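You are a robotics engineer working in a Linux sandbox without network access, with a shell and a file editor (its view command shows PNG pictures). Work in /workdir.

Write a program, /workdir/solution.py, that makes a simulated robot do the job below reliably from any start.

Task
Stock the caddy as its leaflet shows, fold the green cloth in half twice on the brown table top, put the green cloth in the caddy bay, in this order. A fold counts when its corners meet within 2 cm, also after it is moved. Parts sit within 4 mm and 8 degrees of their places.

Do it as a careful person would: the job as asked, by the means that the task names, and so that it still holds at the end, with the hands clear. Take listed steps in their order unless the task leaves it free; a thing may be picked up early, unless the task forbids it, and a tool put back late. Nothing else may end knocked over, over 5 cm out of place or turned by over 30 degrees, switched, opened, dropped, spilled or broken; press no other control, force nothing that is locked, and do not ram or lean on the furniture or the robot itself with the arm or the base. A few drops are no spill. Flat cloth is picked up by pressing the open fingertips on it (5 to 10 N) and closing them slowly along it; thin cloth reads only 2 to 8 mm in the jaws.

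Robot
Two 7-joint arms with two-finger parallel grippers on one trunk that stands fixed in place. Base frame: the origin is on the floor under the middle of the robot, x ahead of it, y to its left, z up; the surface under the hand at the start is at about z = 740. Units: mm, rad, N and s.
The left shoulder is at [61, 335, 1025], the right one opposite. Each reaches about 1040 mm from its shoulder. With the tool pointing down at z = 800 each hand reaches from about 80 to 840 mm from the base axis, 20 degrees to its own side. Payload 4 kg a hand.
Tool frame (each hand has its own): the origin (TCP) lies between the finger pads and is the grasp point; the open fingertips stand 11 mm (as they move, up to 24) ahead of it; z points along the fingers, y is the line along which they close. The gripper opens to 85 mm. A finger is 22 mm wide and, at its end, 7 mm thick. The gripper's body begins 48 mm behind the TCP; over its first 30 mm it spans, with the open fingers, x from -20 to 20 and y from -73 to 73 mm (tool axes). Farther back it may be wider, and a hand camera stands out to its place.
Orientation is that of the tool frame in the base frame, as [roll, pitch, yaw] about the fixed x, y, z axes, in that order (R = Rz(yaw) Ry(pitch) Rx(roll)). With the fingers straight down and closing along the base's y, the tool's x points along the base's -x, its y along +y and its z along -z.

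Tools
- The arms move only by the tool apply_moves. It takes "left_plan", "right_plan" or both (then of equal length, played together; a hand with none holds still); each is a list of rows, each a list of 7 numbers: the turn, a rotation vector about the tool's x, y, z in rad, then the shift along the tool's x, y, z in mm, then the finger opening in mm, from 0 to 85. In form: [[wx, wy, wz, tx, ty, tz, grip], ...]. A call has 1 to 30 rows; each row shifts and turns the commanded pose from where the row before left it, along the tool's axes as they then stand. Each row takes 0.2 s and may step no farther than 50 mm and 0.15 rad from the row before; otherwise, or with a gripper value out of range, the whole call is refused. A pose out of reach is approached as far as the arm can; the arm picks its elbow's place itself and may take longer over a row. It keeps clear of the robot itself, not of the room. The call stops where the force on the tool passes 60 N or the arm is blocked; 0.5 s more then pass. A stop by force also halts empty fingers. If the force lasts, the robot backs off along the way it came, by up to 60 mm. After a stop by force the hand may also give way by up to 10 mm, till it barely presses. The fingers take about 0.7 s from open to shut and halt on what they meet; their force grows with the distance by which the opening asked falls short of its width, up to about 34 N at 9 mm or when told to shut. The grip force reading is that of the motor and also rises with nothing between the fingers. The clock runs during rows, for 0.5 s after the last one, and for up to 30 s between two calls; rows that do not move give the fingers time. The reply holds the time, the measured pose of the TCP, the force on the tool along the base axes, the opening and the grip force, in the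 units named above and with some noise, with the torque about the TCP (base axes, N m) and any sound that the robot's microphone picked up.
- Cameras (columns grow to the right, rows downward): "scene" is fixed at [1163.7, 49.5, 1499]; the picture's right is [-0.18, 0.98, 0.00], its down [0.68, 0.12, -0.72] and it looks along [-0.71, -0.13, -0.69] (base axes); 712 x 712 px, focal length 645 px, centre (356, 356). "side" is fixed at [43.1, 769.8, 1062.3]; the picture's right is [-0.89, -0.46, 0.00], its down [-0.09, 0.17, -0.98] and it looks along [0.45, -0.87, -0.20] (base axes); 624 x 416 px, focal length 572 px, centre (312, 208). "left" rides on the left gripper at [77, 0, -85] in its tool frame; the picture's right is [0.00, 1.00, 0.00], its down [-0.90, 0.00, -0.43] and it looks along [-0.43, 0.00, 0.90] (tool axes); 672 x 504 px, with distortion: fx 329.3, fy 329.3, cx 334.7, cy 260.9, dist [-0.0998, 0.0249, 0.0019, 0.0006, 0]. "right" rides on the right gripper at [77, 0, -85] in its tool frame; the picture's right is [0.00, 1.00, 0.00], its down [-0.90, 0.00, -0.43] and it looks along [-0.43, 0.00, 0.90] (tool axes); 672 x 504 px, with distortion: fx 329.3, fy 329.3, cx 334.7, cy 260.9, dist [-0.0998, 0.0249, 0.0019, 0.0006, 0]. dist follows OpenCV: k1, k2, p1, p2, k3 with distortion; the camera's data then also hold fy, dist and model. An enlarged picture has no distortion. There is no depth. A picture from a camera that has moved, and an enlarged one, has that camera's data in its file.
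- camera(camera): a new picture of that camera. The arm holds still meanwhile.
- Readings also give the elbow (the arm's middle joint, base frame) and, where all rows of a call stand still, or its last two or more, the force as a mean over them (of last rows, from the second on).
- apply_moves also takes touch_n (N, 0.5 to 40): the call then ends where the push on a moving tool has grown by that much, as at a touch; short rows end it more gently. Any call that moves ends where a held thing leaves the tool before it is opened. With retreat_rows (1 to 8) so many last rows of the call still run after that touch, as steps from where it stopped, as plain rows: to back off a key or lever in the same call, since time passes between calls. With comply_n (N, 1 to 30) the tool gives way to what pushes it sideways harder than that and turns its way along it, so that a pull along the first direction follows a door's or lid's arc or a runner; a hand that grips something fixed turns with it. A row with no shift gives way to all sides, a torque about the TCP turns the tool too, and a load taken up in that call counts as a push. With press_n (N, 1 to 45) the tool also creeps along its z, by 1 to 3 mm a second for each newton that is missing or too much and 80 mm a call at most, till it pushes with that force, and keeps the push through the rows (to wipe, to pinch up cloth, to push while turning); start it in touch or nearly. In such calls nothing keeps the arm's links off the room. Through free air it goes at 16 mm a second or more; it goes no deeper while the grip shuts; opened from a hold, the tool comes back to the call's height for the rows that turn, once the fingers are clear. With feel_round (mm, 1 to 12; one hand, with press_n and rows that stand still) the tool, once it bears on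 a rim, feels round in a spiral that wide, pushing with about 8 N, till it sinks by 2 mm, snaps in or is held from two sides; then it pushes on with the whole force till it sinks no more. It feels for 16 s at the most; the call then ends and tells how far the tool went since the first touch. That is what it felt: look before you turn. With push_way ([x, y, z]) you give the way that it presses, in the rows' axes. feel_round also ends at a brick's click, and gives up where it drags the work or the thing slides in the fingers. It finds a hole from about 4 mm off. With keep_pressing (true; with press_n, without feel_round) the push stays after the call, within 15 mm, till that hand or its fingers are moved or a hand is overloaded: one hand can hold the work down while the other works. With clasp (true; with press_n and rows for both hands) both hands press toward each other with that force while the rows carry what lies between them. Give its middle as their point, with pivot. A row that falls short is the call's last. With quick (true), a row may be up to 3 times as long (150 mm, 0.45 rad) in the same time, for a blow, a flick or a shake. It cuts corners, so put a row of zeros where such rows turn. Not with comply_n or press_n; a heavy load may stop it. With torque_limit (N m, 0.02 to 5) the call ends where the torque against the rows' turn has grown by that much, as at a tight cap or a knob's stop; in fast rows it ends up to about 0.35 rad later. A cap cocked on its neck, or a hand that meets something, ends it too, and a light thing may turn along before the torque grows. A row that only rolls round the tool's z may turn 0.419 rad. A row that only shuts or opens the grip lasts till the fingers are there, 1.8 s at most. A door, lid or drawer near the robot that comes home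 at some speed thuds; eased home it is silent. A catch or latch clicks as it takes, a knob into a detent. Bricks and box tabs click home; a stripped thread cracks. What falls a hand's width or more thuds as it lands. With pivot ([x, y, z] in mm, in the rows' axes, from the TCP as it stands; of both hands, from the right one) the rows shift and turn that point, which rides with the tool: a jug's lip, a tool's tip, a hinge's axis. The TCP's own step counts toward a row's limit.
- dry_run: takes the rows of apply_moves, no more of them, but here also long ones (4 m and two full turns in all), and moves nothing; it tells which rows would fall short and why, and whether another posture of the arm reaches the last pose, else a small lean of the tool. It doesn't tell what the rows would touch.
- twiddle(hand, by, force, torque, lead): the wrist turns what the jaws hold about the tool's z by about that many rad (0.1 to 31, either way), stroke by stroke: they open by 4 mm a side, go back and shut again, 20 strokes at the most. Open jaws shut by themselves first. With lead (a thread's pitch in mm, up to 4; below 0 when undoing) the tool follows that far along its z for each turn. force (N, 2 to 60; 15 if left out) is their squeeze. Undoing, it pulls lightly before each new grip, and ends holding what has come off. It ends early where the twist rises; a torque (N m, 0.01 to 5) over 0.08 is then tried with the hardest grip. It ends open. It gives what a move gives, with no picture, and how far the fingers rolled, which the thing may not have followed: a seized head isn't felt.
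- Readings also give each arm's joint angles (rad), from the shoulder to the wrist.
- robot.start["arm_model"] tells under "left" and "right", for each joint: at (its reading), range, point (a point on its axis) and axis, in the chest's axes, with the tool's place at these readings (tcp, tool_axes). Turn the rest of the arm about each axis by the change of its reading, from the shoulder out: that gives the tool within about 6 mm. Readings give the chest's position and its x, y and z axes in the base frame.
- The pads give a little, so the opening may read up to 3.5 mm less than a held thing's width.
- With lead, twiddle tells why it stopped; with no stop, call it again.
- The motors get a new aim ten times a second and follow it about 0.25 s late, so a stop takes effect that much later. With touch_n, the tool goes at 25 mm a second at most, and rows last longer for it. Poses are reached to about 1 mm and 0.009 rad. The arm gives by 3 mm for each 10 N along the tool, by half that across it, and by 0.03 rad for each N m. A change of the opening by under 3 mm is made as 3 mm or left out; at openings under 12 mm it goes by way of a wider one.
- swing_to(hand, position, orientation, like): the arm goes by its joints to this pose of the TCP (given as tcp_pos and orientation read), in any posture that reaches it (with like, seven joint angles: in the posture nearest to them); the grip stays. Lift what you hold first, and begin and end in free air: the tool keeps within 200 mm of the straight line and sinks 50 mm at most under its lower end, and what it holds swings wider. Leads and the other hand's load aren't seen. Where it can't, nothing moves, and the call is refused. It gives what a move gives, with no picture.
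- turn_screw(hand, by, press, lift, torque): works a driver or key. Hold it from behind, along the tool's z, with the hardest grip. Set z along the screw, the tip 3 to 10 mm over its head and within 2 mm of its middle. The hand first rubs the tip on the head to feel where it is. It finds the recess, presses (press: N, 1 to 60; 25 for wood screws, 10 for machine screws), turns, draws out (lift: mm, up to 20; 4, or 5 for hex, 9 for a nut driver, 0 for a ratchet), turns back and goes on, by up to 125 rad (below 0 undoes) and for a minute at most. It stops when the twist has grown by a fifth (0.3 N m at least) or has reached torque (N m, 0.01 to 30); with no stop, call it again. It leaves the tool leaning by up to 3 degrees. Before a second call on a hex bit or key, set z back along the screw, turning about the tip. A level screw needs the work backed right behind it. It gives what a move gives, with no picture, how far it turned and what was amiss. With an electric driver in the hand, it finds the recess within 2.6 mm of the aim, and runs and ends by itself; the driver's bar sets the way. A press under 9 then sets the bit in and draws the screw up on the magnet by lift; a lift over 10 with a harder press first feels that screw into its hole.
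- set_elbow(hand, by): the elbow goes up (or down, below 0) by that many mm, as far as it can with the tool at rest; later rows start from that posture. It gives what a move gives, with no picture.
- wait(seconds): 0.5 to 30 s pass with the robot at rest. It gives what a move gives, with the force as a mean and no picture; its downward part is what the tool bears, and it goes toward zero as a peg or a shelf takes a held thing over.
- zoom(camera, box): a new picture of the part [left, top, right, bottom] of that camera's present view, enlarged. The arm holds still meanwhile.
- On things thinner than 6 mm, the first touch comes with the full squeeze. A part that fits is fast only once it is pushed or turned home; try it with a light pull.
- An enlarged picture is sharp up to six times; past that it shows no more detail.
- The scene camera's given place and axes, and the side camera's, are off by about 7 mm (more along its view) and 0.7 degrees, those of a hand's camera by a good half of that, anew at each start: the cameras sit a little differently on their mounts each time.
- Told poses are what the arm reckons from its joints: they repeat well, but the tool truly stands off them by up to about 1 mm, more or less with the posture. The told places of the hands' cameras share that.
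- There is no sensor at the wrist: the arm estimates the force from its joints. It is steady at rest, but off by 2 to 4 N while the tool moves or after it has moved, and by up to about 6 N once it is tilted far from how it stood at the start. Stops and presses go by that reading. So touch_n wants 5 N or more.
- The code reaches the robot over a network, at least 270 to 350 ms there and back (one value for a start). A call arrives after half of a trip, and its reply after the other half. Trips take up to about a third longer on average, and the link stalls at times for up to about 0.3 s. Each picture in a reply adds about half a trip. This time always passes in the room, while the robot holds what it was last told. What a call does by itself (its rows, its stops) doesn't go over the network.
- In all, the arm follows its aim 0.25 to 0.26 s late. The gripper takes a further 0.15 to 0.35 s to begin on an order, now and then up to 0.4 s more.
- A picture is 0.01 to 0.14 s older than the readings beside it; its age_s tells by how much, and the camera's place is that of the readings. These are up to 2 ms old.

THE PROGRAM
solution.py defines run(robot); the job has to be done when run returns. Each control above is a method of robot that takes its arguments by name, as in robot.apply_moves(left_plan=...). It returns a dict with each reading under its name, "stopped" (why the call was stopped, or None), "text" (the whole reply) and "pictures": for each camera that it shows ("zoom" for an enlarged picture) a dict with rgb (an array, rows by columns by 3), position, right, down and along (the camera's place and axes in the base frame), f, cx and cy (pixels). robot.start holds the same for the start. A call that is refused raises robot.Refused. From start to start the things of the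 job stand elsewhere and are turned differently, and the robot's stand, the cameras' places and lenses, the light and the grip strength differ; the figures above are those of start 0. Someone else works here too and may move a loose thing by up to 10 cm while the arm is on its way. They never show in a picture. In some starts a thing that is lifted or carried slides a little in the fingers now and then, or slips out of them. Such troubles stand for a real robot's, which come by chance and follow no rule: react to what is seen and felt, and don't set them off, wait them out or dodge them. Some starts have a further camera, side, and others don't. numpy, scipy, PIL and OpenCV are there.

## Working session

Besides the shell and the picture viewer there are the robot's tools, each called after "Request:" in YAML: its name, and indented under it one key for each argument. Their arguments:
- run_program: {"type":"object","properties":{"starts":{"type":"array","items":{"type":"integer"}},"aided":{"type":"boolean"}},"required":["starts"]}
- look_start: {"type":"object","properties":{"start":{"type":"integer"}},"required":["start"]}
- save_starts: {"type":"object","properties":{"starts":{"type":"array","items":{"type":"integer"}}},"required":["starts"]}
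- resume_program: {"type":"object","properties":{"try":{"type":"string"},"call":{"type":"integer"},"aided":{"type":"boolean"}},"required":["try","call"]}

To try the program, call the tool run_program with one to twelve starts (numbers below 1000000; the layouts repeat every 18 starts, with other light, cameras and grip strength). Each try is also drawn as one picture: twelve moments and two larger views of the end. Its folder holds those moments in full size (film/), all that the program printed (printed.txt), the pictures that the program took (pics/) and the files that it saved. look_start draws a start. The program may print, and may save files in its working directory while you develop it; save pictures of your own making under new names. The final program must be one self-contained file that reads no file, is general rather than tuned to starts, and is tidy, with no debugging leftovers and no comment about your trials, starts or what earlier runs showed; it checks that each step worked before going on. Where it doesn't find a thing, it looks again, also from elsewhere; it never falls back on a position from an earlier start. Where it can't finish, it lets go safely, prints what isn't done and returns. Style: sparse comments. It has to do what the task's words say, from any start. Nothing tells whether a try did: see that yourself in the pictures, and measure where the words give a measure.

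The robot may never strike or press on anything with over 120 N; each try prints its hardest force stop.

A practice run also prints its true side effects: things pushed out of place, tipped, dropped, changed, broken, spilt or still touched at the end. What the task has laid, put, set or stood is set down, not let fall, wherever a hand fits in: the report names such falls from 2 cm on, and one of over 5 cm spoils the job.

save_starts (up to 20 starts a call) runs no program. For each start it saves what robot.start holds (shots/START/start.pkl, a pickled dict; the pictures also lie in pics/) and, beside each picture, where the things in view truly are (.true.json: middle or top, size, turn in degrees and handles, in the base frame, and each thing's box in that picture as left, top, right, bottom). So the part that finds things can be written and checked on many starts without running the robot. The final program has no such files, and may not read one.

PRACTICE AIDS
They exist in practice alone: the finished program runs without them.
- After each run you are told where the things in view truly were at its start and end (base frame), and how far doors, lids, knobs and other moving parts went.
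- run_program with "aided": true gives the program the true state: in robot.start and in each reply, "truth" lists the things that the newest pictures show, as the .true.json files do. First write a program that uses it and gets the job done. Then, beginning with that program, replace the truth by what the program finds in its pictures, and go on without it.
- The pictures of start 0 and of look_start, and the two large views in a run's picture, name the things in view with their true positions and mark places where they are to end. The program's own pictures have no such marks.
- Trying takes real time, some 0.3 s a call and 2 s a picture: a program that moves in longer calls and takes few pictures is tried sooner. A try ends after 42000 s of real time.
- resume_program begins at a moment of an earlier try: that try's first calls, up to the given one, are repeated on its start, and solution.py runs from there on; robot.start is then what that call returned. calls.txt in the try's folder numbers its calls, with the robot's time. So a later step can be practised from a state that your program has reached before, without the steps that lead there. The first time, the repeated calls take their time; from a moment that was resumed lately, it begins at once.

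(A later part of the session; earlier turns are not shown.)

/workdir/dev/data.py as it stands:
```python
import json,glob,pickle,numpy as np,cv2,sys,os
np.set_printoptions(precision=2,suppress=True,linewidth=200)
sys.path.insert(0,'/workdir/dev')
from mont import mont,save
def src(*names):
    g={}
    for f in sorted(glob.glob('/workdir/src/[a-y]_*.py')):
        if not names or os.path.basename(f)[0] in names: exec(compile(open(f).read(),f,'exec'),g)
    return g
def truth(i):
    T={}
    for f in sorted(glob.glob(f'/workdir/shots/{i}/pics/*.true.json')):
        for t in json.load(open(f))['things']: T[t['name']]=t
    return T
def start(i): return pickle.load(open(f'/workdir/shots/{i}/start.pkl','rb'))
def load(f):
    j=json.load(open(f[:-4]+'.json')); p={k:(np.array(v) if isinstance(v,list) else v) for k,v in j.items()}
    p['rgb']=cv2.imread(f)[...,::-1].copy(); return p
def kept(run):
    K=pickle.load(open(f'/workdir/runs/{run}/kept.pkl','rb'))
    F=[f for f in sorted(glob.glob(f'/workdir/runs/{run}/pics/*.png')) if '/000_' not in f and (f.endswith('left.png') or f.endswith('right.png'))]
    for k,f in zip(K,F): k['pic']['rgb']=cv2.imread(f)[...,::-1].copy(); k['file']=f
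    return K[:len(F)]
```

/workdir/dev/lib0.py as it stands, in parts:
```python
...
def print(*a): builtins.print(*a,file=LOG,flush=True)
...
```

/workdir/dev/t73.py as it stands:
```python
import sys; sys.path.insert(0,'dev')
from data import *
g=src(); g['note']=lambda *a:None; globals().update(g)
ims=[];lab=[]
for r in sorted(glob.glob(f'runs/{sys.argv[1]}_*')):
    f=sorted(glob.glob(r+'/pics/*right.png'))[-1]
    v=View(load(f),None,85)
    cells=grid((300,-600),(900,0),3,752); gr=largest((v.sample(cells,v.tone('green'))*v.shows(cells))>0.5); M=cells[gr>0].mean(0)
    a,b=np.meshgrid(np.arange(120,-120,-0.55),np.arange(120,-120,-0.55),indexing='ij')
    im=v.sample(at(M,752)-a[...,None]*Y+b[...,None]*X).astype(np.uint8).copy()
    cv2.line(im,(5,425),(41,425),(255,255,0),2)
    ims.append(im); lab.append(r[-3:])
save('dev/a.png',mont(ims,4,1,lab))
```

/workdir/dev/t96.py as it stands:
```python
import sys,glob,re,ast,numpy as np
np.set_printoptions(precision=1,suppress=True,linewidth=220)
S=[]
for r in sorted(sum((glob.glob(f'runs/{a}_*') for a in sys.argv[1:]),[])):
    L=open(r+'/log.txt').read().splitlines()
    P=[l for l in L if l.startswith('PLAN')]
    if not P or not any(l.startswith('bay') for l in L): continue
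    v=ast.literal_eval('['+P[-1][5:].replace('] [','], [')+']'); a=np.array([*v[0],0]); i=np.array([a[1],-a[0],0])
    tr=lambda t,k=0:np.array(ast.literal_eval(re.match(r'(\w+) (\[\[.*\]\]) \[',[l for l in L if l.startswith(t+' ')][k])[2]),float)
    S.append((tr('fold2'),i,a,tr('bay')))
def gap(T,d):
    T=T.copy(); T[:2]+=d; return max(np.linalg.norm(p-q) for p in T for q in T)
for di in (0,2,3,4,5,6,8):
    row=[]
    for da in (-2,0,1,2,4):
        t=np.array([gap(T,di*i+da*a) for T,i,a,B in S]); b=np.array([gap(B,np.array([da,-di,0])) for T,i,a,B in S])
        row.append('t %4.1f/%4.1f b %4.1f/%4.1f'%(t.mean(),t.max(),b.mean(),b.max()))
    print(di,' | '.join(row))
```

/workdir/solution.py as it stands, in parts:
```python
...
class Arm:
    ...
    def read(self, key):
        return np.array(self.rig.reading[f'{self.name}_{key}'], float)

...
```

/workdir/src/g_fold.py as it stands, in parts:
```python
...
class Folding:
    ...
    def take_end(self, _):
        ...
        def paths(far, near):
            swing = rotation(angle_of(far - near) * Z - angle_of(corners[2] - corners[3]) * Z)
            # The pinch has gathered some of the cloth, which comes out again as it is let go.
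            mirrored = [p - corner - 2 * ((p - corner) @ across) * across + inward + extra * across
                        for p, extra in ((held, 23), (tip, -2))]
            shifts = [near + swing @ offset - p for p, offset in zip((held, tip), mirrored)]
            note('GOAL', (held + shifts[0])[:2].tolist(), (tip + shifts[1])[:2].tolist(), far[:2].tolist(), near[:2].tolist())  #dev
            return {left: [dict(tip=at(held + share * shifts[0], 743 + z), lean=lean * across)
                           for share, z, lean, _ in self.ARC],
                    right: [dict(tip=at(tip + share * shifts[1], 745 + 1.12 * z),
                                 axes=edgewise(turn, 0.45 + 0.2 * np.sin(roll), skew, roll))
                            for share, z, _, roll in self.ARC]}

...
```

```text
truly, parts that move: white mailer right front ear turns from 90 (shut) to 0 (open) degrees: -0 at the start, -0 to -0 on the way, -0 at the end; white mailer right wall top turns from 90 (shut) to 0 (open) degrees: 0 at the start, 0 to 0 on the way, 0 at the end; white mailer right outer wall turns from 90 (shut) to 0 (open) degrees: -0 at the start, -0 to -0 on the way, -0 at the end; white mailer right inner wall turns from 90 (shut) to 0 (open) degrees: 0 at the start, 0 to 0 on the way, 0 at the end; white mailer front wall turns from 90 (shut) to 0 (open) degrees: 0 at the start, 0 to 0 on the way, 0 at the end; white mailer right back ear turns from 90 (shut) to 0 (open) degrees: 0 at the start, 0 to 0 on the way, 0 at the end; white mailer back wall turns from 90 (shut) to 0 (open) degrees: -0 at the start, -0 to -0 on the way, -0 at the end; white mailer left outer wall turns from 90 (shut) to 0 (open) degrees: -0 at the start, -0 to -0 on the way, -0 at the end

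start 484: the program ran to its end; ended at 319 s after 153 calls; force stops 0; side effects: none; picture: runs/053_start484/film.png
truly, at the start (base frame, mm): blue caddy middle [568.0, -299.0, 773.0], turned -94.0 degrees; filler tub middle [510.0, -130.0, 761.0], turned 78.0 degrees; roller sleeve middle [750.0, -70.0, 778.0], turned -169.0 degrees; stain bottle middle [730.0, -134.0, 773.0], turned -177.0 degrees; green cloth middle [586.0, 166.0, 741.0], its own corners [[452.0, -43.0, 741.0], [754.0, -2.0, 741.0], [713.0, 361.0, 741.0], [411.0, 318.0, 741.0]], 100% lying open; brown table top top [730.0, 225.0, 740.0], turned -90.0 degrees; caddy bay top [603.0, -301.0, 746.0], turned -94.0 degrees; white mailer right inner wall middle [540.0, 387.0, 741.0], turned to 0.0 degrees (shut 90.0, open 0.0)
truly, at the end (base frame, mm): blue caddy middle [568.0, -299.0, 773.0], turned -94.0 degrees; filler tub middle [445.0, -231.0, 767.0], turned 59.0 degrees; roller sleeve middle [440.0, -297.0, 800.0], turned -173.0 degrees; stain bottle middle [437.0, -351.0, 779.0], turned 98.0 degrees; green cloth middle [618.0, -313.0, 755.0], its own corners [[705.0, -236.0, 750.0], [694.0, -239.0, 752.0], [699.0, -240.0, 747.0], [696.0, -240.0, 749.0]], 24% lying open; brown table top top [730.0, 225.0, 740.0], turned -90.0 degrees; caddy bay top [603.0, -301.0, 746.0], turned -94.0 degrees; white mailer right front ear middle [455.0, 460.0, 741.0], turned to -0.0 degrees (shut 90.0, open 0.0); white mailer front wall middle [454.0, 570.0, 741.0], turned to 0.0 degrees (shut 90.0, open 0.0); white mailer right outer wall middle [540.0, 452.0, 741.0], turned to -0.0 degrees (shut 90.0, open 0.0); white mailer right wall top middle [540.0, 419.0, 741.0], turned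 to 0.0 degrees (shut 90.0, open 0.0); white mailer middle [540.0, 570.0, 741.0], turned -90.0 degrees; white mailer right inner wall middle [540.0, 387.0, 741.0], turned to 0.0 degrees (shut 90.0, open 0.0); white mailer left front ear middle [455.0, 680.0, 741.0], turned to -0.0 degrees (shut 90.0, open 0.0); white mailer right back ear middle [625.0, 460.0, 741.0], turned to 0.0 degrees (shut 90.0, open 0.0); white mailer back wall middle [626.0, 570.0, 741.0], turned to -0.0 degrees (shut 90.0, open 0.0)
truly, parts that move: white mailer right inner wall turns from 90 (shut) to 0 (open) degrees: 0 at the start, 0 to 0 on the way, 0 at the end; white mailer right front ear turns from 90 (shut) to 0 (open) degrees: -0 at the start, -0 to -0 on the way, -0 at the end; white mailer front wall turns from 90 (shut) to 0 (open) degrees: 0 at the start, 0 to 0 on the way, 0 at the end; white mailer right outer wall turns from 90 (shut) to 0 (open) degrees: -0 at the start, -0 to -0 on the way, -0 at the end; white mailer right wall top turns from 90 (shut) to 0 (open) degrees: 0 at the start, 0 to 0 on the way, 0 at the end; white mailer left front ear turns from 90 (shut) to 0 (open) degrees: -0 at the start, -0 to -0 on the way, -0 at the end; white mailer right back ear turns from 90 (shut) to 0 (open) degrees: 0 at the start, 0 to 0 on the way, 0 at the end; white mailer back wall turns from 90 (shut) to 0 (open) degrees: -0 at the start, -0 to -0 on the way, -0 at the end

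start 485: the program ran to its end; ended at 342 s after 161 calls; force stops 0; side effects: none; picture: runs/053_start485/film.png
truly, at the start (base frame, mm): blue caddy middle [545.0, -367.0, 773.0], turned -89.0 degrees; filler tub middle [631.0, -197.0, 761.0], turned 122.0 degrees; roller sleeve middle [479.0, -162.0, 778.0], turned -133.0 degrees; stain bottle middle [405.0, -229.0, 773.0], turned -40.0 degrees; green cloth middle [557.0, 68.0, 741.0], its own corners [[380.0, -107.0, 741.0], [684.0, -132.0, 741.0], [722.0, 231.0, 741.0], [418.0, 255.0, 741.0]], 100% lying open; brown table top top [680.0, 175.0, 740.0], turned -90.0 degrees; caddy bay top [580.0, -367.0, 746.0], turned -89.0 degrees; white mailer right inner wall middle [490.0, 337.0, 741.0], turned to 0.0 degrees (shut 90.0, open 0.0); white mailer right wall top middle [490.0, 369.0, 741.0], turned to 0.0 degrees (shut 90.0, open 0.0); white mailer right outer wall middle [490.0, 402.0, 741.0], turned to -0.0 degrees (shut 90.0, open 0.0); white mailer right back ear middle [575.0, 410.0, 741.0], turned to 0.0 degrees (shut 90.0, open 0.0); leaflet middle [858.0, -118.0, 873.0], turned -96.0 degrees; white mailer right front ear middle [405.0, 410.0, 741.0], turned to -0.0 degrees (shut 90.0, open 0.0); white mailer right lid wing middle [661.0, 422.0, 741.0], turned to 0.0 degrees (shut 90.0, open 0.0)
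truly, at the end (base frame, mm): blue caddy middle [545.0, -368.0, 773.0], turned -89.0 degrees; filler tub middle [417.0, -310.0, 767.0], turned 40.0 degrees; roller sleeve middle [418.0, -375.0, 800.0], turned -162.0 degrees; stain bottle middle [419.0, -431.0, 779.0], turned -24.0 degrees; green cloth middle [589.0, -371.0, 753.0], its own corners [[675.0, -287.0, 749.0], [666.0, -295.0, 752.0], [668.0, -292.0, 747.0], [665.0, -293.0, 749.0]], 26% lying open; brown table top top [680.0, 175.0, 740.0], turned -90.0 degrees; caddy bay top [580.0, -367.0, 746.0], turned -89.0 degrees; white mailer front wall middle [404.0, 520.0, 741.0], turned to 0.0 degrees (shut 90.0, open 0.0); white mailer right front ear middle [405.0, 410.0, 741.0], turned to -0.0 degrees (shut 90.0, open 0.0); white mailer middle [490.0, 520.0, 741.0], turned -90.0 degrees; white mailer right outer wall middle [490.0, 402.0, 741.0], turned to -0.0 degrees (shut 90.0, open 0.0); white mailer left front ear middle [405.0, 630.0, 741.0], turned to -0.0 degrees (shut 90.0, open 0.0); white mailer right wall top middle [490.0, 369.0, 741.0], turned to 0.0 degrees (shut 90.0, open 0.0); white mailer right inner wall middle [490.0, 337.0, 741.0], turned to 0.0 degrees (shut 90.0, open 0.0); white mailer left outer wall middle [490.0, 638.0, 741.0], turned to -0.0 degrees (shut 90.0, open 0.0); white mailer back wall middle [576.0, 520.0, 741.0], turned to -0.0 degrees (shut 90.0, open 0.0)
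truly, parts that move: white mailer right inner wall turns from 90 (shut) to 0 (open) degrees: 0 at the start, 0 to 0 on the way, 0 at the end; white mailer right wall top turns from 90 (shut) to 0 (open) degrees: 0 at the start, 0 to 0 on the way, 0 at the end; white mailer right outer wall turns from 90 (shut) to 0 (open) degrees: -0 at the start, -0 to -0 on the way, -0 at the end; white mailer right back ear turns from 90 (shut) to 0 (open) degrees: 0 at the start, 0 to 0 on the way, 0 at the end; white mailer right front ear turns from 90 (shut) to 0 (open) degrees: -0 at the start, -0 to -0 on the way, -0 at the end; white mailer right lid wing turns from 90 (shut) to 0 (open) degrees: 0 at the start, 0 to 0 on the way, 0 at the end; white mailer front wall turns from 90 (shut) to 0 (open) degrees: 0 at the start, 0 to 0 on the way, 0 at the end; white mailer left front ear turns from 90 (shut) to 0 (open) degrees: -0 at the start, -0 to -0 on the way, -0 at the end
```

```bash
cd /workdir; python3 dev/t95.py 053; python3 dev/t96.py 053; grep -H "MISHAP\|STOP\|SHORT\|ERR" runs/053_*/log.txt | cut -c1-220; cat runs/053_*/printed.txt | head; python3 dev/t73.py 053
```

```text
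053 474  6  -0.6  -1.4   2.9   0.6  -0.1   0.5  -0.5  -6.2  -5.0  -6.9  -5.4  -0.9  -7.1   0.4  -0.5   2.0  12.1  10.3
053 475  7   0.5   0.1   2.9   1.5  -3.0   0.0   0.4  -6.0  -5.3  -7.9  -6.2  -2.5  -7.4  -1.2   0.5   4.5  12.1  10.4
053 476  8  -1.2   0.4  -0.1   1.7  -0.1   0.5  -0.5  -6.2  -2.6  -6.0  -6.0  -3.5  -6.5  -0.5  -1.0   6.0  11.0  12.7
053 477  9   1.6  -2.5   1.0  -0.9   0.0   0.0   3.9  -4.9  -1.4  -3.8  -1.5   2.8  -3.6   2.9   1.0   5.5   8.9  12.2
053 478 10   2.1   0.3   0.5   1.3  -0.6   0.4   2.1  -6.7  -1.0  -6.2  -5.4  -4.4  -5.7   0.6  -0.0   1.5   9.5  11.6
053 479 11  -0.8   1.4   0.9   3.1  -2.0  -0.3   1.4  -8.9  -1.2  -8.3  -4.7  -5.3  -6.3  -5.0   1.0  -1.0  12.7  12.3
053 480 12  -0.9  -1.0   1.7   2.1  -0.1   0.5  -2.4  -7.0  -2.9  -7.1  -8.0  -6.9  -7.5  -3.8   0.5  -0.5  13.6  11.4
053 481 13  -1.3   0.5  -0.7   2.2   0.0   0.0  -0.1  -8.1  -2.1  -8.5  -7.5  -6.8  -7.6  -3.3  -2.0   0.5  13.6  10.0
053 482 14  -1.8   0.3   1.7   2.6   0.5   0.1  -3.0  -7.0  -5.0  -7.3  -9.9  -4.5 -10.3  -2.0  -0.5   6.0  13.0  12.4
053 483 15  -0.9  -1.3   0.1   0.4  -1.0  -0.2   0.5  -3.0  -1.5  -3.3  -4.4   1.8  -5.8   4.6  -1.5   4.5  11.2  11.0
053 484 16  -1.9   2.4   2.1   3.5  -0.1   0.5  -3.7  -8.7  -5.7  -9.0 -10.3  -5.6 -11.7  -5.9  -2.5   2.0  18.0  11.6
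053 485 17  -0.7   0.5  -1.3   1.9  -0.1   0.5   0.4  -5.5  -1.6  -5.8  -4.5  -3.3  -7.1  -3.2  -1.5   4.0  12.4  12.4
            corner err | near err  | base moved| down      | leftoff   | opened    | fold2     | bay       | gap table, bay
            -0.5  -0.0   1.0   1.7  -0.5   0.2  -0.1  -6.5  -2.9  -6.7  -6.1  -3.3  -7.2  -1.4  -0.5   2.9  12.4  11.5
             1.2   1.3   1.3   1.2   1.0   0.3   2.1   1.6   1.7   1.7   2.4   3.0   2.0   3.0   1.1   2.4   2.2   0.9
0 t 12.8/19.1 b 10.8/12.4 | t 12.4/18.0 b 11.5/12.7 | t 12.2/17.6 b 11.9/13.6 | t 12.2/17.2 b 12.4/14.6 | t 12.5/16.5 b 13.9/16.5
2 t 11.4/17.4 b 10.8/12.7 | t 10.7/16.3 b 11.4/12.4 | t 10.6/15.8 b 11.8/13.2 | t 10.6/15.3 b 12.2/14.2 | t 11.0/14.6 b 13.5/16.2
3 t 10.8/16.6 b 10.8/13.1 | t 10.1/15.5 b 11.3/12.4 | t 10.0/14.9 b 11.7/13.1 | t 10.0/14.4 b 12.2/14.1 | t 10.4/13.7 b 13.4/16.1
4 t 10.4/15.9 b 11.1/13.5 | t  9.6/14.6 b 11.4/12.4 | t  9.4/14.1 b 11.8/13.2 | t  9.4/13.6 b 12.2/14.1 | t  9.9/13.3 b 13.4/16.1
5 t 10.1/15.1 b 11.4/14.0 | t  9.3/13.8 b 11.5/12.4 | t  9.1/13.2 b 11.8/13.3 | t  9.0/12.7 b 12.2/14.3 | t  9.5/13.2 b 13.4/16.3
6 t  9.9/14.4 b 11.9/14.5 | t  9.1/13.1 b 11.9/13.0 | t  8.9/12.4 b 12.1/13.6 | t  8.9/11.8 b 12.4/14.6 | t  9.4/13.1 b 13.6/16.5
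8 t 10.1/13.2 b 13.1/15.7 | t  9.2/11.6 b 13.0/14.6 | t  8.9/10.9 b 13.1/15.1 | t  8.9/11.5 b 13.2/15.6 | t  9.3/13.1 b 14.3/17.1
runs/053_start476/log.txt:STOP stopped in row 9 (right hand): the held thing left the tool; the commanded pose is now the measured one
runs/053_start476/log.txt:MISHAP a move was stopped: stopped in row 9 (right hand): the held thing left the tool; the commanded pose is now the measured one
runs/053_start476/log.txt:STOP stopped in row 7 (right hand): the force on the tool changed by as much as was asked; the commanded pose now lies on the row's line, as far along as the tool got
runs/053_start480/log.txt:MISHAP the filler tub is not where it was
runs/053_start483/log.txt:STOP stopped in row 5 (right hand): the force on the tool changed by as much as was asked; the commanded pose now lies on the row's line, as far along as the tool got
runs/053_start483/log.txt:STOP stopped in row 3 (right hand): it sank and bears again, or is held from two sides; the commanded pose is now the measured one
runs/053_start484/log.txt:MISHAP the filler tub is not where it was
runs/053_start485/log.txt:MISHAP the filler tub is not where it was
```

View /workdir/dev/a.png

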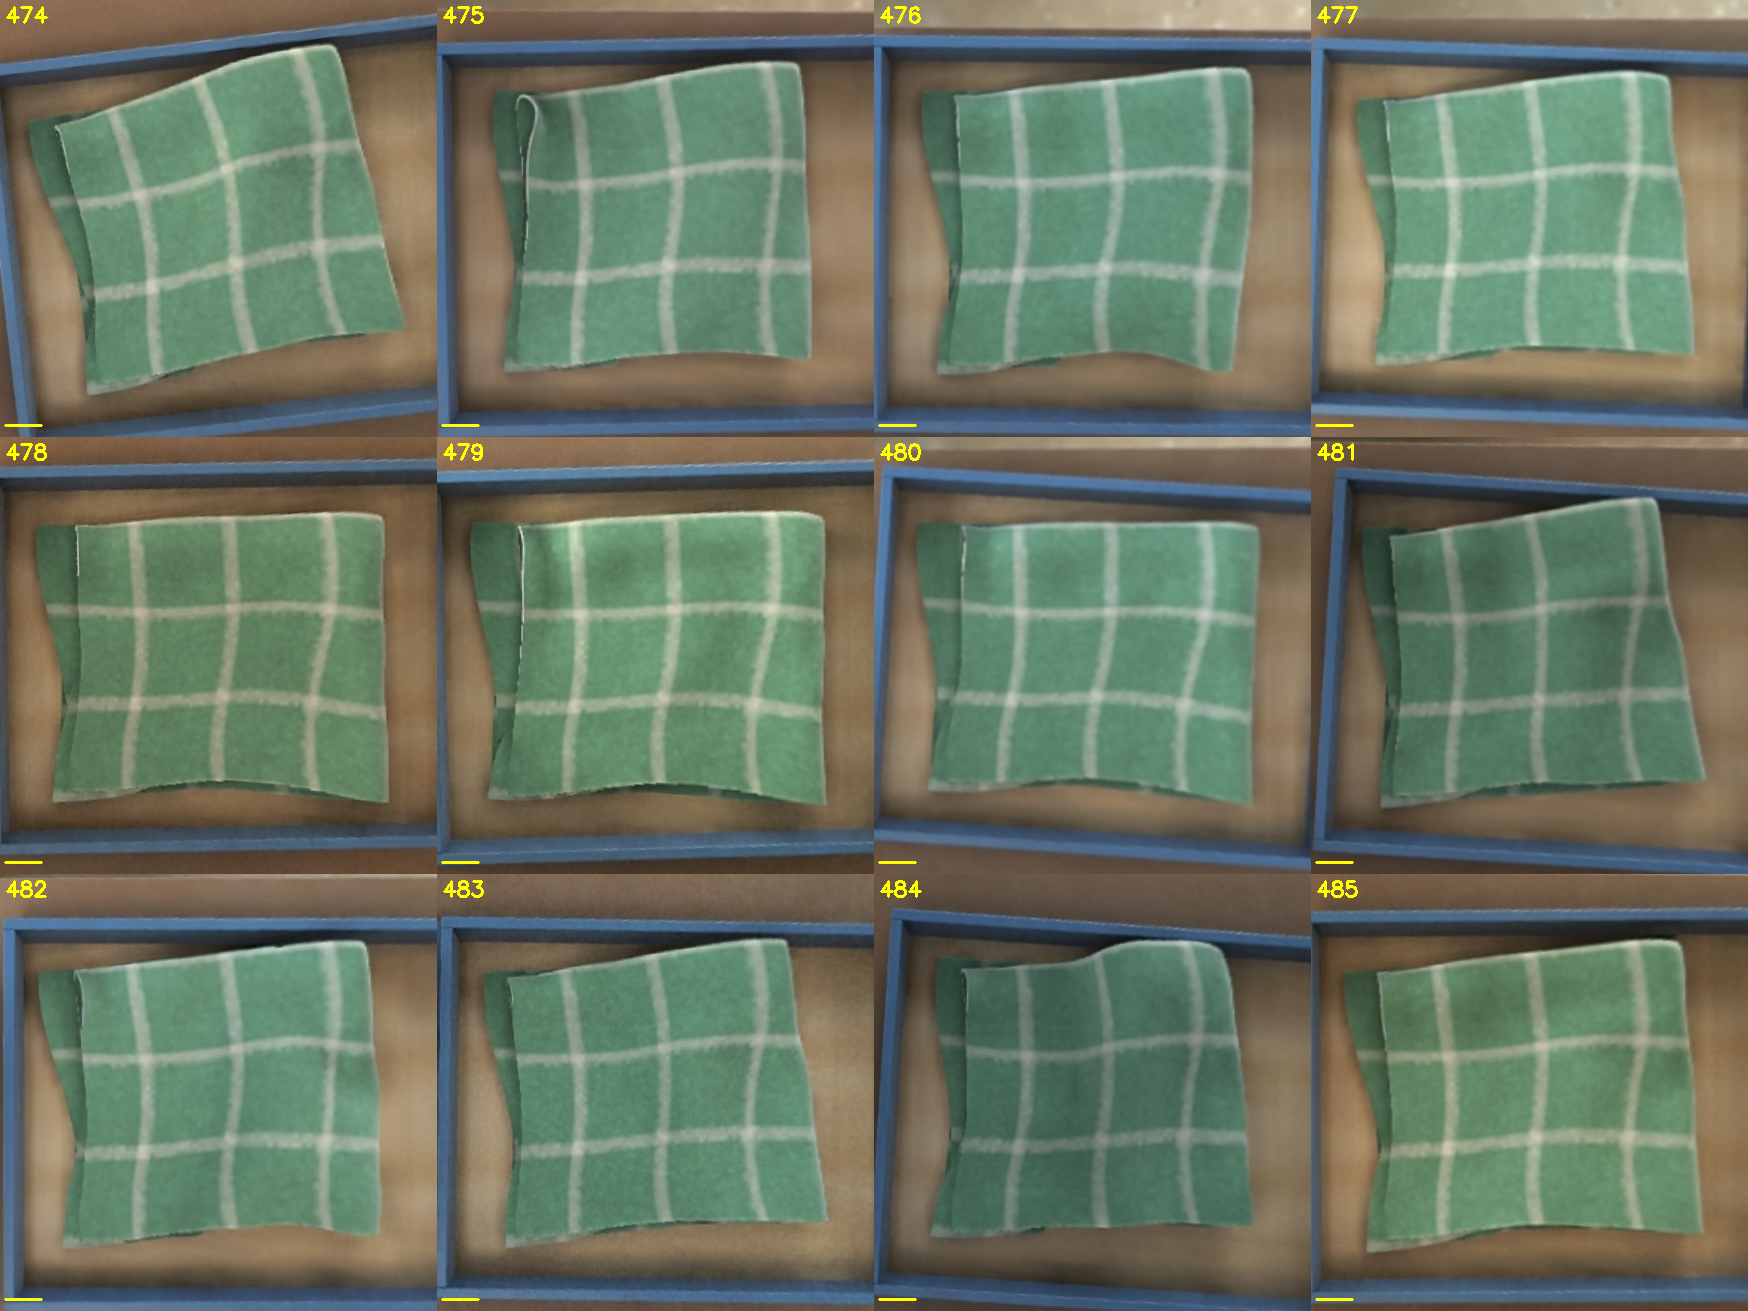

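```bash
cd /workdir; sed -i 's/((held, 23), (tip, -2))/((held, 26.5), (tip, 1.5))/' src/g_fold.py; grep -n "26.5" src/g_fold.py; dev/final.sh dev/final_054.py 2>&1 | tail -2; cp dev/final_054.py solution.py; cp -r src dev/src_054; python3 dev/lint.py; grep -n "note(\|gaps(\|flap(\|told(\|AIDED\|peek(\|keep(\|truth\|#dev\|open(" solution.py; awk 'length>120' solution.py; grep -n "#" solution.py | cut -c1-150
```

```text
248:                        for p, extra in ((held, 26.5), (tip, 1.5))]
python3.13: No module named pyflakes
1562 dev/final_054.py
63:# ---------------------------------------------------------------- pictures
65:# Colours, told by log(red / green), log(blue / green) and the log of the brightness against the picture's median.
195:# ---------------------------------------------------------------- the caddy
304:# ---------------------------------------------------------------- the parts
315:        # A mark that is about as long as it is wide tells nothing of the direction.
362:        # The glossy cap has no steady colour of its own: close by, any edge will do.
502:# ---------------------------------------------------------------- the cloth
537:        # A pale stripe may run along the edge; it is less red than the table.
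628:# ---------------------------------------------------------------- the arms
833:# ---------------------------------------------------------------- stocking
867:    LEEWAY = 18  # Room under a carried part: enough if it slides in the fingers, little to fall if it slips out.
952:        # The leaflet may stand right behind a far part, leaning back.
971:        # To stand a lying part up the hand leans far over its top, and there is room for that only toward the right.
1044:        # A lying part may hide most of its mark behind its body.
1230:# ---------------------------------------------------------------- folding
1243:    # The second fold: share of the way, height, the left hand's lean and the right hand's roll.
1426:        # The finger keeps off the table's lip until it has risen past it.
1447:        # The right corners droop over the table's edge, so their place is reckoned from the crease and the sides.
1458:            # The pinch has gathered some of the cloth, which comes out again as it is let go.
1477:        # Pinching and lifting drag the lower half along a little: aim at where it lies now.
1499:        # Four layers read about 4 mm, a little less in a harder grip.
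1527:        # Drawn in on a diagonal, the pile spreads to its full width.Traceback (most recent call last):
  File "/workdir/dev/lint.py", line 2, in <module>
    s=open(sys.argv[1]).read(); t=ast.parse(s)
           ~~~~~~~~^^^
IndexError: list index out of range
```

```bash
cd /workdir; python3 dev/lint.py solution.py; python3 - <<'E'
import ast,builtins,symtable
s=open('solution.py').read()
top=symtable.symtable(s,'s','exec'); G={x.get_name() for x in top.get_symbols() if x.is_assigned() or x.is_imported() or x.is_namespace()}
def walk(t):
    for x in t.get_symbols():
        if x.is_global() and x.is_referenced() and x.get_name() not in G and not hasattr(builtins,x.get_name()): print('undefined',t.get_name(),x.get_name())
    for c in t.get_children(): walk(c)
walk(top)
E
sed -n 1225,1246p solution.py; tail -24 solution.py
```

```text
unused def run
        self.let_go(part)
        raise Failed(f'the {part.name} could not be seated')



# ---------------------------------------------------------------- folding

def edgewise(turn, pitch, skew, roll=0):
    """Axes of a hand that points along `turn` and down by `pitch`, with one finger over the other."""
    return (rotation(turn * Z) @ rotation(pitch * Y) @ rotation(-roll * X) @ rotation(skew * Z)
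            @ rotation(-np.pi / 2 * Y) @ attitude(-np.pi / 2))


class Folding:
    """Folds the cloth with its free edges toward the table's front edge, where a finger gets under all layers.

    `away` and `left` are the table's axes; `origin` lies on the front edge, in line with the caddy's left side."""
    SLANT, INSET = 0.17, 40
    # The second fold: share of the way, height, the left hand's lean and the right hand's roll.
    ARC = ((0.05, 27, -0.05, 0.25), (0.225, 82, 0, 0.9), (0.425, 118, 0, 1.5), (0.575, 118, 0.24, 2),
           (0.8, 75, 0.48, 2.6), (0.96, 27, 0.6, 3), (1, 14, 0.6, np.pi))

        own = caddy.own(sheet.points) - caddy.own(caddy.bay)
        inside = (abs(own[:, :2]) < np.add([(Caddy.BAY[1] - Caddy.BAY[0]) / 2, Caddy.BAY[2]], 5)).all(1).mean()
        if inside < 0.95 or not 0.7 < 4 * sheet.area / CLOTH.prod() < 1.25:
            raise Failed('the cloth does not lie neatly in the bay')


def run(robot):
    rig = Rig(robot)
    stocking = Stocking(rig)
    folding = Folding(rig, stocking)
    steps = {'find the caddy': stocking.survey,
             **{f'seat the {part.name}': partial(stocking.stock, part) for part in stocking.parts},
             'fold the cloth once': folding.first_fold, 'fold it again': folding.second_fold,
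             'lay it in the bay': folding.stow}
    for number, step in enumerate(steps.values()):
        try:
            step()
        except Exception as failure:
            print(f'Stopped, because {failure}. Not done: {", ".join(list(steps)[number:])}.')
            break
    try:
        rig.withdraw()
    except Failed as failure:
        print(f'The hands could not be parked, because {failure}.')
```

```bash
cd /workdir; cat > dev/final.sh <<'E'
#!/bin/bash
cd /workdir; OUT=${1:-solution.py}
cat src/[a-y]_*.py | grep -v '#dev$' | sed 's/except Mishap as mishap:/except Mishap:/' | python3 -c "
import re,sys
s=re.sub(r'\n{4,}','\n\n\n',sys.stdin.read()); s=re.sub(r'\n+(# -{20,})',r'\n\n\n\1',s); compile(s,'s','exec'); sys.stdout.write(s.rstrip()+'\n')" > $OUT; wc -l $OUT
E
dev/final.sh dev/final_054.py; cp dev/final_054.py solution.py; diff <(grep -v '^$' dev/final_049.py) <(grep -v '^$' solution.py) | grep -c '^[<>]'; grep -n -B3 -A2 "^# -----" solution.py | head -60
```

```text
1563 dev/final_054.py
102
60-    return float(np.interp(grip, [0, 15, 30, 40, 50, 55, 71, 85], [24, 23.9, 23.3, 22.1, 20.6, 19.8, 15.8, 11]))
61-
62-
63:# ---------------------------------------------------------------- pictures
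64-
65-# Colours, told by log(red / green), log(blue / green) and the log of the brightness against the picture's median.
--
192-    return np.stack([x, y, np.full(x.shape, float(z))], -1)
193-
194-
195:# ---------------------------------------------------------------- the caddy
196-
197-class Caddy:
--
301-    return caddy if np.all(agreeing > np.maximum(0.55 * expected, 4)) else None
302-
303-
304:# ---------------------------------------------------------------- the parts
305-
306-class Part:
--
501-    return moved(best, np.pi * Z) if best and part.reversible and best[1][1] > 0 and best[1][2] < 0.1 else best
502-
503-
504:# ---------------------------------------------------------------- the cloth
505-
506-CLOTH = np.array([305.0, 365.0])
--
628-    return best[1:] if best[0] > 5 ** len(views) else None
629-
630-
631:# ---------------------------------------------------------------- the arms
632-
633-DOWN = np.diag([-1.0, 1.0, -1.0])
--
832-        return False
833-
834-
835:# ---------------------------------------------------------------- stocking
836-
837-def hand_points(grip):
--
1228-        raise Failed(f'the {part.name} could not be seated')
1229-
1230-
1231:# ---------------------------------------------------------------- folding
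1232-
1233-def edgewise(turn, pitch, skew, roll=0):
```

Request:
run_program:
  starts: [486,487,488,489,490,491,492,493,494,495,496,497]

```text
start 486: the program ran to its end; ended at 332 s after 150 calls; force stops 0; side effects: none; picture: runs/054_start486/film.png
truly, at the start (base frame, mm): blue caddy middle [570.0, -308.0, 773.0], turned -90.0 degrees; filler tub middle [717.0, -27.0, 761.0], turned 116.0 degrees; roller sleeve middle [702.0, -115.0, 778.0], turned -26.0 degrees; stain bottle middle [401.0, -156.0, 773.0], turned 150.0 degrees; green cloth middle [548.0, 122.0, 741.0], its own corners [[386.0, -67.0, 741.0], [691.0, -67.0, 741.0], [699.0, 297.0, 741.0], [394.0, 298.0, 741.0]], 100% lying open; brown table top top [680.0, 225.0, 740.0], turned -90.0 degrees; caddy bay top [605.0, -308.0, 746.0], turned -90.0 degrees; white mailer right inner wall middle [490.0, 387.0, 741.0], turned to 0.0 degrees (shut 90.0, open 0.0); white mailer right wall top middle [490.0, 419.0, 741.0], turned to 0.0 degrees (shut 90.0, open 0.0); white mailer right outer wall middle [490.0, 452.0, 741.0], turned to -0.0 degrees (shut 90.0, open 0.0); white mailer right back ear middle [575.0, 460.0, 741.0], turned to 0.0 degrees (shut 90.0, open 0.0); white mailer right front ear middle [405.0, 460.0, 741.0], turned to -0.0 degrees (shut 90.0, open 0.0); white mailer right lid wing middle [661.0, 471.0, 741.0], turned to 0.0 degrees (shut 90.0, open 0.0)
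truly, at the end (base frame, mm): blue caddy middle [570.0, -309.0, 773.0], turned -90.0 degrees; filler tub middle [442.0, -249.0, 767.0], turned 106.0 degrees; roller sleeve middle [443.0, -315.0, 800.0], turned -102.0 degrees; stain bottle middle [444.0, -372.0, 779.0], turned -97.0 degrees; green cloth middle [616.0, -314.0, 754.0], its own corners [[701.0, -233.0, 747.0], [693.0, -238.0, 752.0], [692.0, -233.0, 747.0], [687.0, -234.0, 749.0]], 26% lying open; brown table top top [680.0, 225.0, 740.0], turned -90.0 degrees; caddy bay top [605.0, -308.0, 746.0], turned -90.0 degrees; white mailer right front ear middle [405.0, 460.0, 741.0], turned to -0.0 degrees (shut 90.0, open 0.0); white mailer front wall middle [404.0, 570.0, 741.0], turned to 0.0 degrees (shut 90.0, open 0.0); white mailer right outer wall middle [490.0, 452.0, 741.0], turned to -0.0 degrees (shut 90.0, open 0.0); white mailer right wall top middle [490.0, 419.0, 741.0], turned to 0.0 degrees (shut 90.0, open 0.0); white mailer middle [490.0, 570.0, 741.0], turned -90.0 degrees; white mailer right inner wall middle [490.0, 387.0, 741.0], turned to 0.0 degrees (shut 90.0, open 0.0); white mailer right back ear middle [575.0, 460.0, 741.0], turned to 0.0 degrees (shut 90.0, open 0.0); white mailer left front ear middle [405.0, 680.0, 741.0], turned to -0.0 degrees (shut 90.0, open 0.0); white mailer back wall middle [576.0, 570.0, 741.0], turned to -0.0 degrees (shut 90.0, open 0.0)
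truly, parts that move: white mailer right inner wall turns from 90 (shut) to 0 (open) degrees: 0 at the start, 0 to 0 on the way, 0 at the end; white mailer right wall top turns from 90 (shut) to 0 (open) degrees: 0 at the start, 0 to 0 on the way, 0 at the end; white mailer right outer wall turns from 90 (shut) to 0 (open) degrees: -0 at the start, -0 to -0 on the way, -0 at the end; white mailer right back ear turns from 90 (shut) to 0 (open) degrees: 0 at the start, 0 to 0 on the way, 0 at the end; white mailer right front ear turns from 90 (shut) to 0 (open) degrees: -0 at the start, -0 to -0 on the way, -0 at the end; white mailer right lid wing turns from 90 (shut) to 0 (open) degrees: 0 at the start, 0 to 0 on the way, 0 at the end; white mailer front wall turns from 90 (shut) to 0 (open) degrees: 0 at the start, 0 to 0 on the way, 0 at the end; white mailer left front ear turns from 90 (shut) to 0 (open) degrees: -0 at the start, -0 to -0 on the way, -0 at the end

start 487: the program ran to its end; ended at 335 s after 144 calls; force stops 0; side effects: none; picture: runs/054_start487/film.png
truly, at the start (base frame, mm): blue caddy middle [617.0, -214.0, 773.0], turned -86.0 degrees; filler tub middle [536.0, -36.0, 761.0], turned -29.0 degrees; roller sleeve middle [692.0, -16.0, 778.0], turned 94.0 degrees; stain bottle middle [608.0, -17.0, 773.0], turned 150.0 degrees; green cloth middle [673.0, 227.0, 742.0], its own corners [[555.0, 15.0, 741.0], [810.0, 69.0, 741.0], [796.0, 417.0, 742.0], [495.0, 374.0, 741.0]], 99% lying open; brown table top top [780.0, 325.0, 740.0], turned -90.0 degrees; caddy bay top [652.0, -211.0, 746.0], turned -86.0 degrees; white mailer right inner wall middle [590.0, 487.0, 741.0], turned to 0.0 degrees (shut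 90.0, open 0.0); white mailer right wall top middle [590.0, 519.0, 741.0], turned to 0.0 degrees (shut 90.0, open 0.0); white mailer right front ear middle [505.0, 560.0, 741.0], turned to -0.0 degrees (shut 90.0, open 0.0); white mailer right outer wall middle [590.0, 552.0, 741.0], turned to -0.0 degrees (shut 90.0, open 0.0)
truly, at the end (base frame, mm): blue caddy middle [617.0, -215.0, 773.0], turned -86.0 degrees; filler tub middle [485.0, -164.0, 767.0], turned -78.0 degrees; roller sleeve middle [490.0, -231.0, 800.0], turned 69.0 degrees; stain bottle middle [495.0, -286.0, 779.0], turned -170.0 degrees; green cloth middle [656.0, -216.0, 751.0], its own corners [[744.0, -140.0, 750.0], [733.0, -145.0, 752.0], [738.0, -135.0, 747.0], [737.0, -137.0, 749.0]], 28% lying open; brown table top top [780.0, 325.0, 740.0], turned -90.0 degrees; caddy bay top [652.0, -212.0, 746.0], turned -86.0 degrees; white mailer right front ear middle [505.0, 560.0, 741.0], turned to -0.0 degrees (shut 90.0, open 0.0); white mailer right inner wall middle [590.0, 487.0, 741.0], turned to 0.0 degrees (shut 90.0, open 0.0); white mailer right wall top middle [590.0, 519.0, 741.0], turned to 0.0 degrees (shut 90.0, open 0.0); white mailer right outer wall middle [590.0, 552.0, 741.0], turned to -0.0 degrees (shut 90.0, open 0.0); white mailer front wall middle [504.0, 670.0, 741.0], turned to 0.0 degrees (shut 90.0, open 0.0); white mailer middle [590.0, 670.0, 741.0], turned -90.0 degrees; white mailer right back ear middle [675.0, 560.0, 741.0], turned to 0.0 degrees (shut 90.0, open 0.0); white mailer left front ear middle [505.0, 780.0, 741.0], turned to -0.0 degrees (shut 90.0, open 0.0); white mailer back wall middle [676.0, 670.0, 741.0], turned to -0.0 degrees (shut 90.0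, open 0.0)
truly, parts that move: white mailer right inner wall turns from 90 (shut) to 0 (open) degrees: 0 at the start, 0 to 0 on the way, 0 at the end; white mailer right wall top turns from 90 (shut) to 0 (open) degrees: 0 at the start, 0 to 0 on the way, 0 at the end; white mailer right front ear turns from 90 (shut) to 0 (open) degrees: -0 at the start, -0 to -0 on the way, -0 at the end; white mailer right outer wall turns from 90 (shut) to 0 (open) degrees: -0 at the start, -0 to -0 on the way, -0 at the end; white mailer front wall turns from 90 (shut) to 0 (open) degrees: 0 at the start, 0 to 0 on the way, 0 at the end; white mailer right back ear turns from 90 (shut) to 0 (open) degrees: 0 at the start, 0 to 0 on the way, 0 at the end; white mailer back wall turns from 90 (shut) to 0 (open) degrees: -0 at the start, -0 to -0 on the way, -0 at the end; white mailer left front ear turns from 90 (shut) to 0 (open) degrees: -0 at the start, -0 to -0 on the way, -0 at the end

start 488: the program ran to its end; ended at 303 s after 133 calls; force stops 0; side effects: none; picture: runs/054_start488/film.png
truly, at the start (base frame, mm): blue caddy middle [559.0, -338.0, 773.0], turned 87.0 degrees; filler tub middle [486.0, -115.0, 761.0], turned -24.0 degrees; roller sleeve middle [725.0, -142.0, 778.0], turned 81.0 degrees; stain bottle middle [561.0, -146.0, 773.0], turned -150.0 degrees; green cloth middle [531.0, 128.0, 741.0], its own corners [[332.0, -22.0, 741.0], [630.0, -87.0, 741.0], [716.0, 267.0, 741.0], [418.0, 332.0, 741.0]], 100% lying open; brown table top top [680.0, 225.0, 740.0], turned -90.0 degrees; caddy bay top [524.0, -336.0, 746.0], turned 87.0 degrees; leaflet middle [874.0, -209.0, 873.0], turned -86.0 degrees
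truly, at the end (base frame, mm): blue caddy middle [559.0, -338.0, 773.0], turned 86.0 degrees; filler tub middle [683.0, -405.0, 767.0], turned 93.0 degrees; roller sleeve middle [686.0, -340.0, 800.0], turned 138.0 degrees; stain bottle middle [690.0, -284.0, 779.0], turned 101.0 degrees; green cloth middle [531.0, -341.0, 752.0], its own corners [[628.0, -272.0, 748.0], [617.0, -273.0, 752.0], [620.0, -272.0, 747.0], [614.0, -271.0, 748.0]], 26% lying open; brown table top top [680.0, 225.0, 740.0], turned -90.0 degrees; caddy bay top [524.0, -336.0, 746.0], turned 86.0 degrees; white mailer right front ear middle [405.0, 460.0, 741.0], turned to -0.0 degrees (shut 90.0, open 0.0); white mailer front wall middle [404.0, 570.0, 741.0], turned to 0.0 degrees (shut 90.0, open 0.0); white mailer right outer wall middle [490.0, 452.0, 741.0], turned to -0.0 degrees (shut 90.0, open 0.0); white mailer right wall top middle [490.0, 419.0, 741.0], turned to 0.0 degrees (shut 90.0, open 0.0); white mailer middle [490.0, 570.0, 741.0], turned -90.0 degrees; white mailer right inner wall middle [490.0, 387.0, 741.0], turned to 0.0 degrees (shut 90.0, open 0.0); white mailer right back ear middle [575.0, 460.0, 741.0], turned to 0.0 degrees (shut 90.0, open 0.0); white mailer left front ear middle [405.0, 680.0, 741.0], turned to -0.0 degrees (shut 90.0, open 0.0); white mailer back wall middle [576.0, 570.0, 741.0], turned to -0.0 degrees (shut 90.0, open 0.0)
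truly, parts that move: white mailer right front ear turns from 90 (shut) to 0 (open) degrees: -0 at the start, -0 to -0 on the way, -0 at the end; white mailer front wall turns from 90 (shut) to 0 (open) degrees: 0 at the start, 0 to 0 on the way, 0 at the end; white mailer right outer wall turns from 90 (shut) to 0 (open) degrees: -0 at the start, -0 to -0 on the way, -0 at the end; white mailer right wall top turns from 90 (shut) to 0 (open) degrees: 0 at the start, 0 to 0 on the way, 0 at the end; white mailer right inner wall turns from 90 (shut) to 0 (open) degrees: 0 at the start, 0 to 0 on the way, 0 at the end; white mailer right back ear turns from 90 (shut) to 0 (open) degrees: 0 at the start, 0 to 0 on the way, 0 at the end; white mailer left front ear turns from 90 (shut) to 0 (open) degrees: -0 at the start, -0 to -0 on the way, -0 at the end; white mailer back wall turns from 90 (shut) to 0 (open) degrees: -0 at the start, -0 to -0 on the way, -0 at the end

start 489: the program ran to its end; ended at 295 s after 132 calls; force stops 0; side effects: none; picture: runs/054_start489/film.png
truly, at the start (base frame, mm): blue caddy middle [586.0, -272.0, 773.0], turned 98.0 degrees; filler tub middle [480.0, -79.0, 761.0], turned -69.0 degrees; roller sleeve middle [788.0, -63.0, 778.0], turned -115.0 degrees; stain bottle middle [580.0, -102.0, 773.0], turned 115.0 degrees; green cloth middle [553.0, 152.0, 741.0], its own corners [[400.0, -44.0, 741.0], [705.0, -30.0, 741.0], [697.0, 334.0, 741.0], [393.0, 321.0, 741.0]], 100% lying open; brown table top top [730.0, 275.0, 740.0], turned -90.0 degrees; caddy bay top [551.0, -276.0, 746.0], turned 98.0 degrees; white mailer right inner wall middle [540.0, 437.0, 741.0], turned to 0.0 degrees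 (shut 90.0, open 0.0); white mailer right wall top middle [540.0, 469.0, 741.0], turned to 0.0 degrees (shut 90.0, open 0.0); white mailer right outer wall middle [540.0, 502.0, 741.0], turned to -0.0 degrees (shut 90.0, open 0.0)
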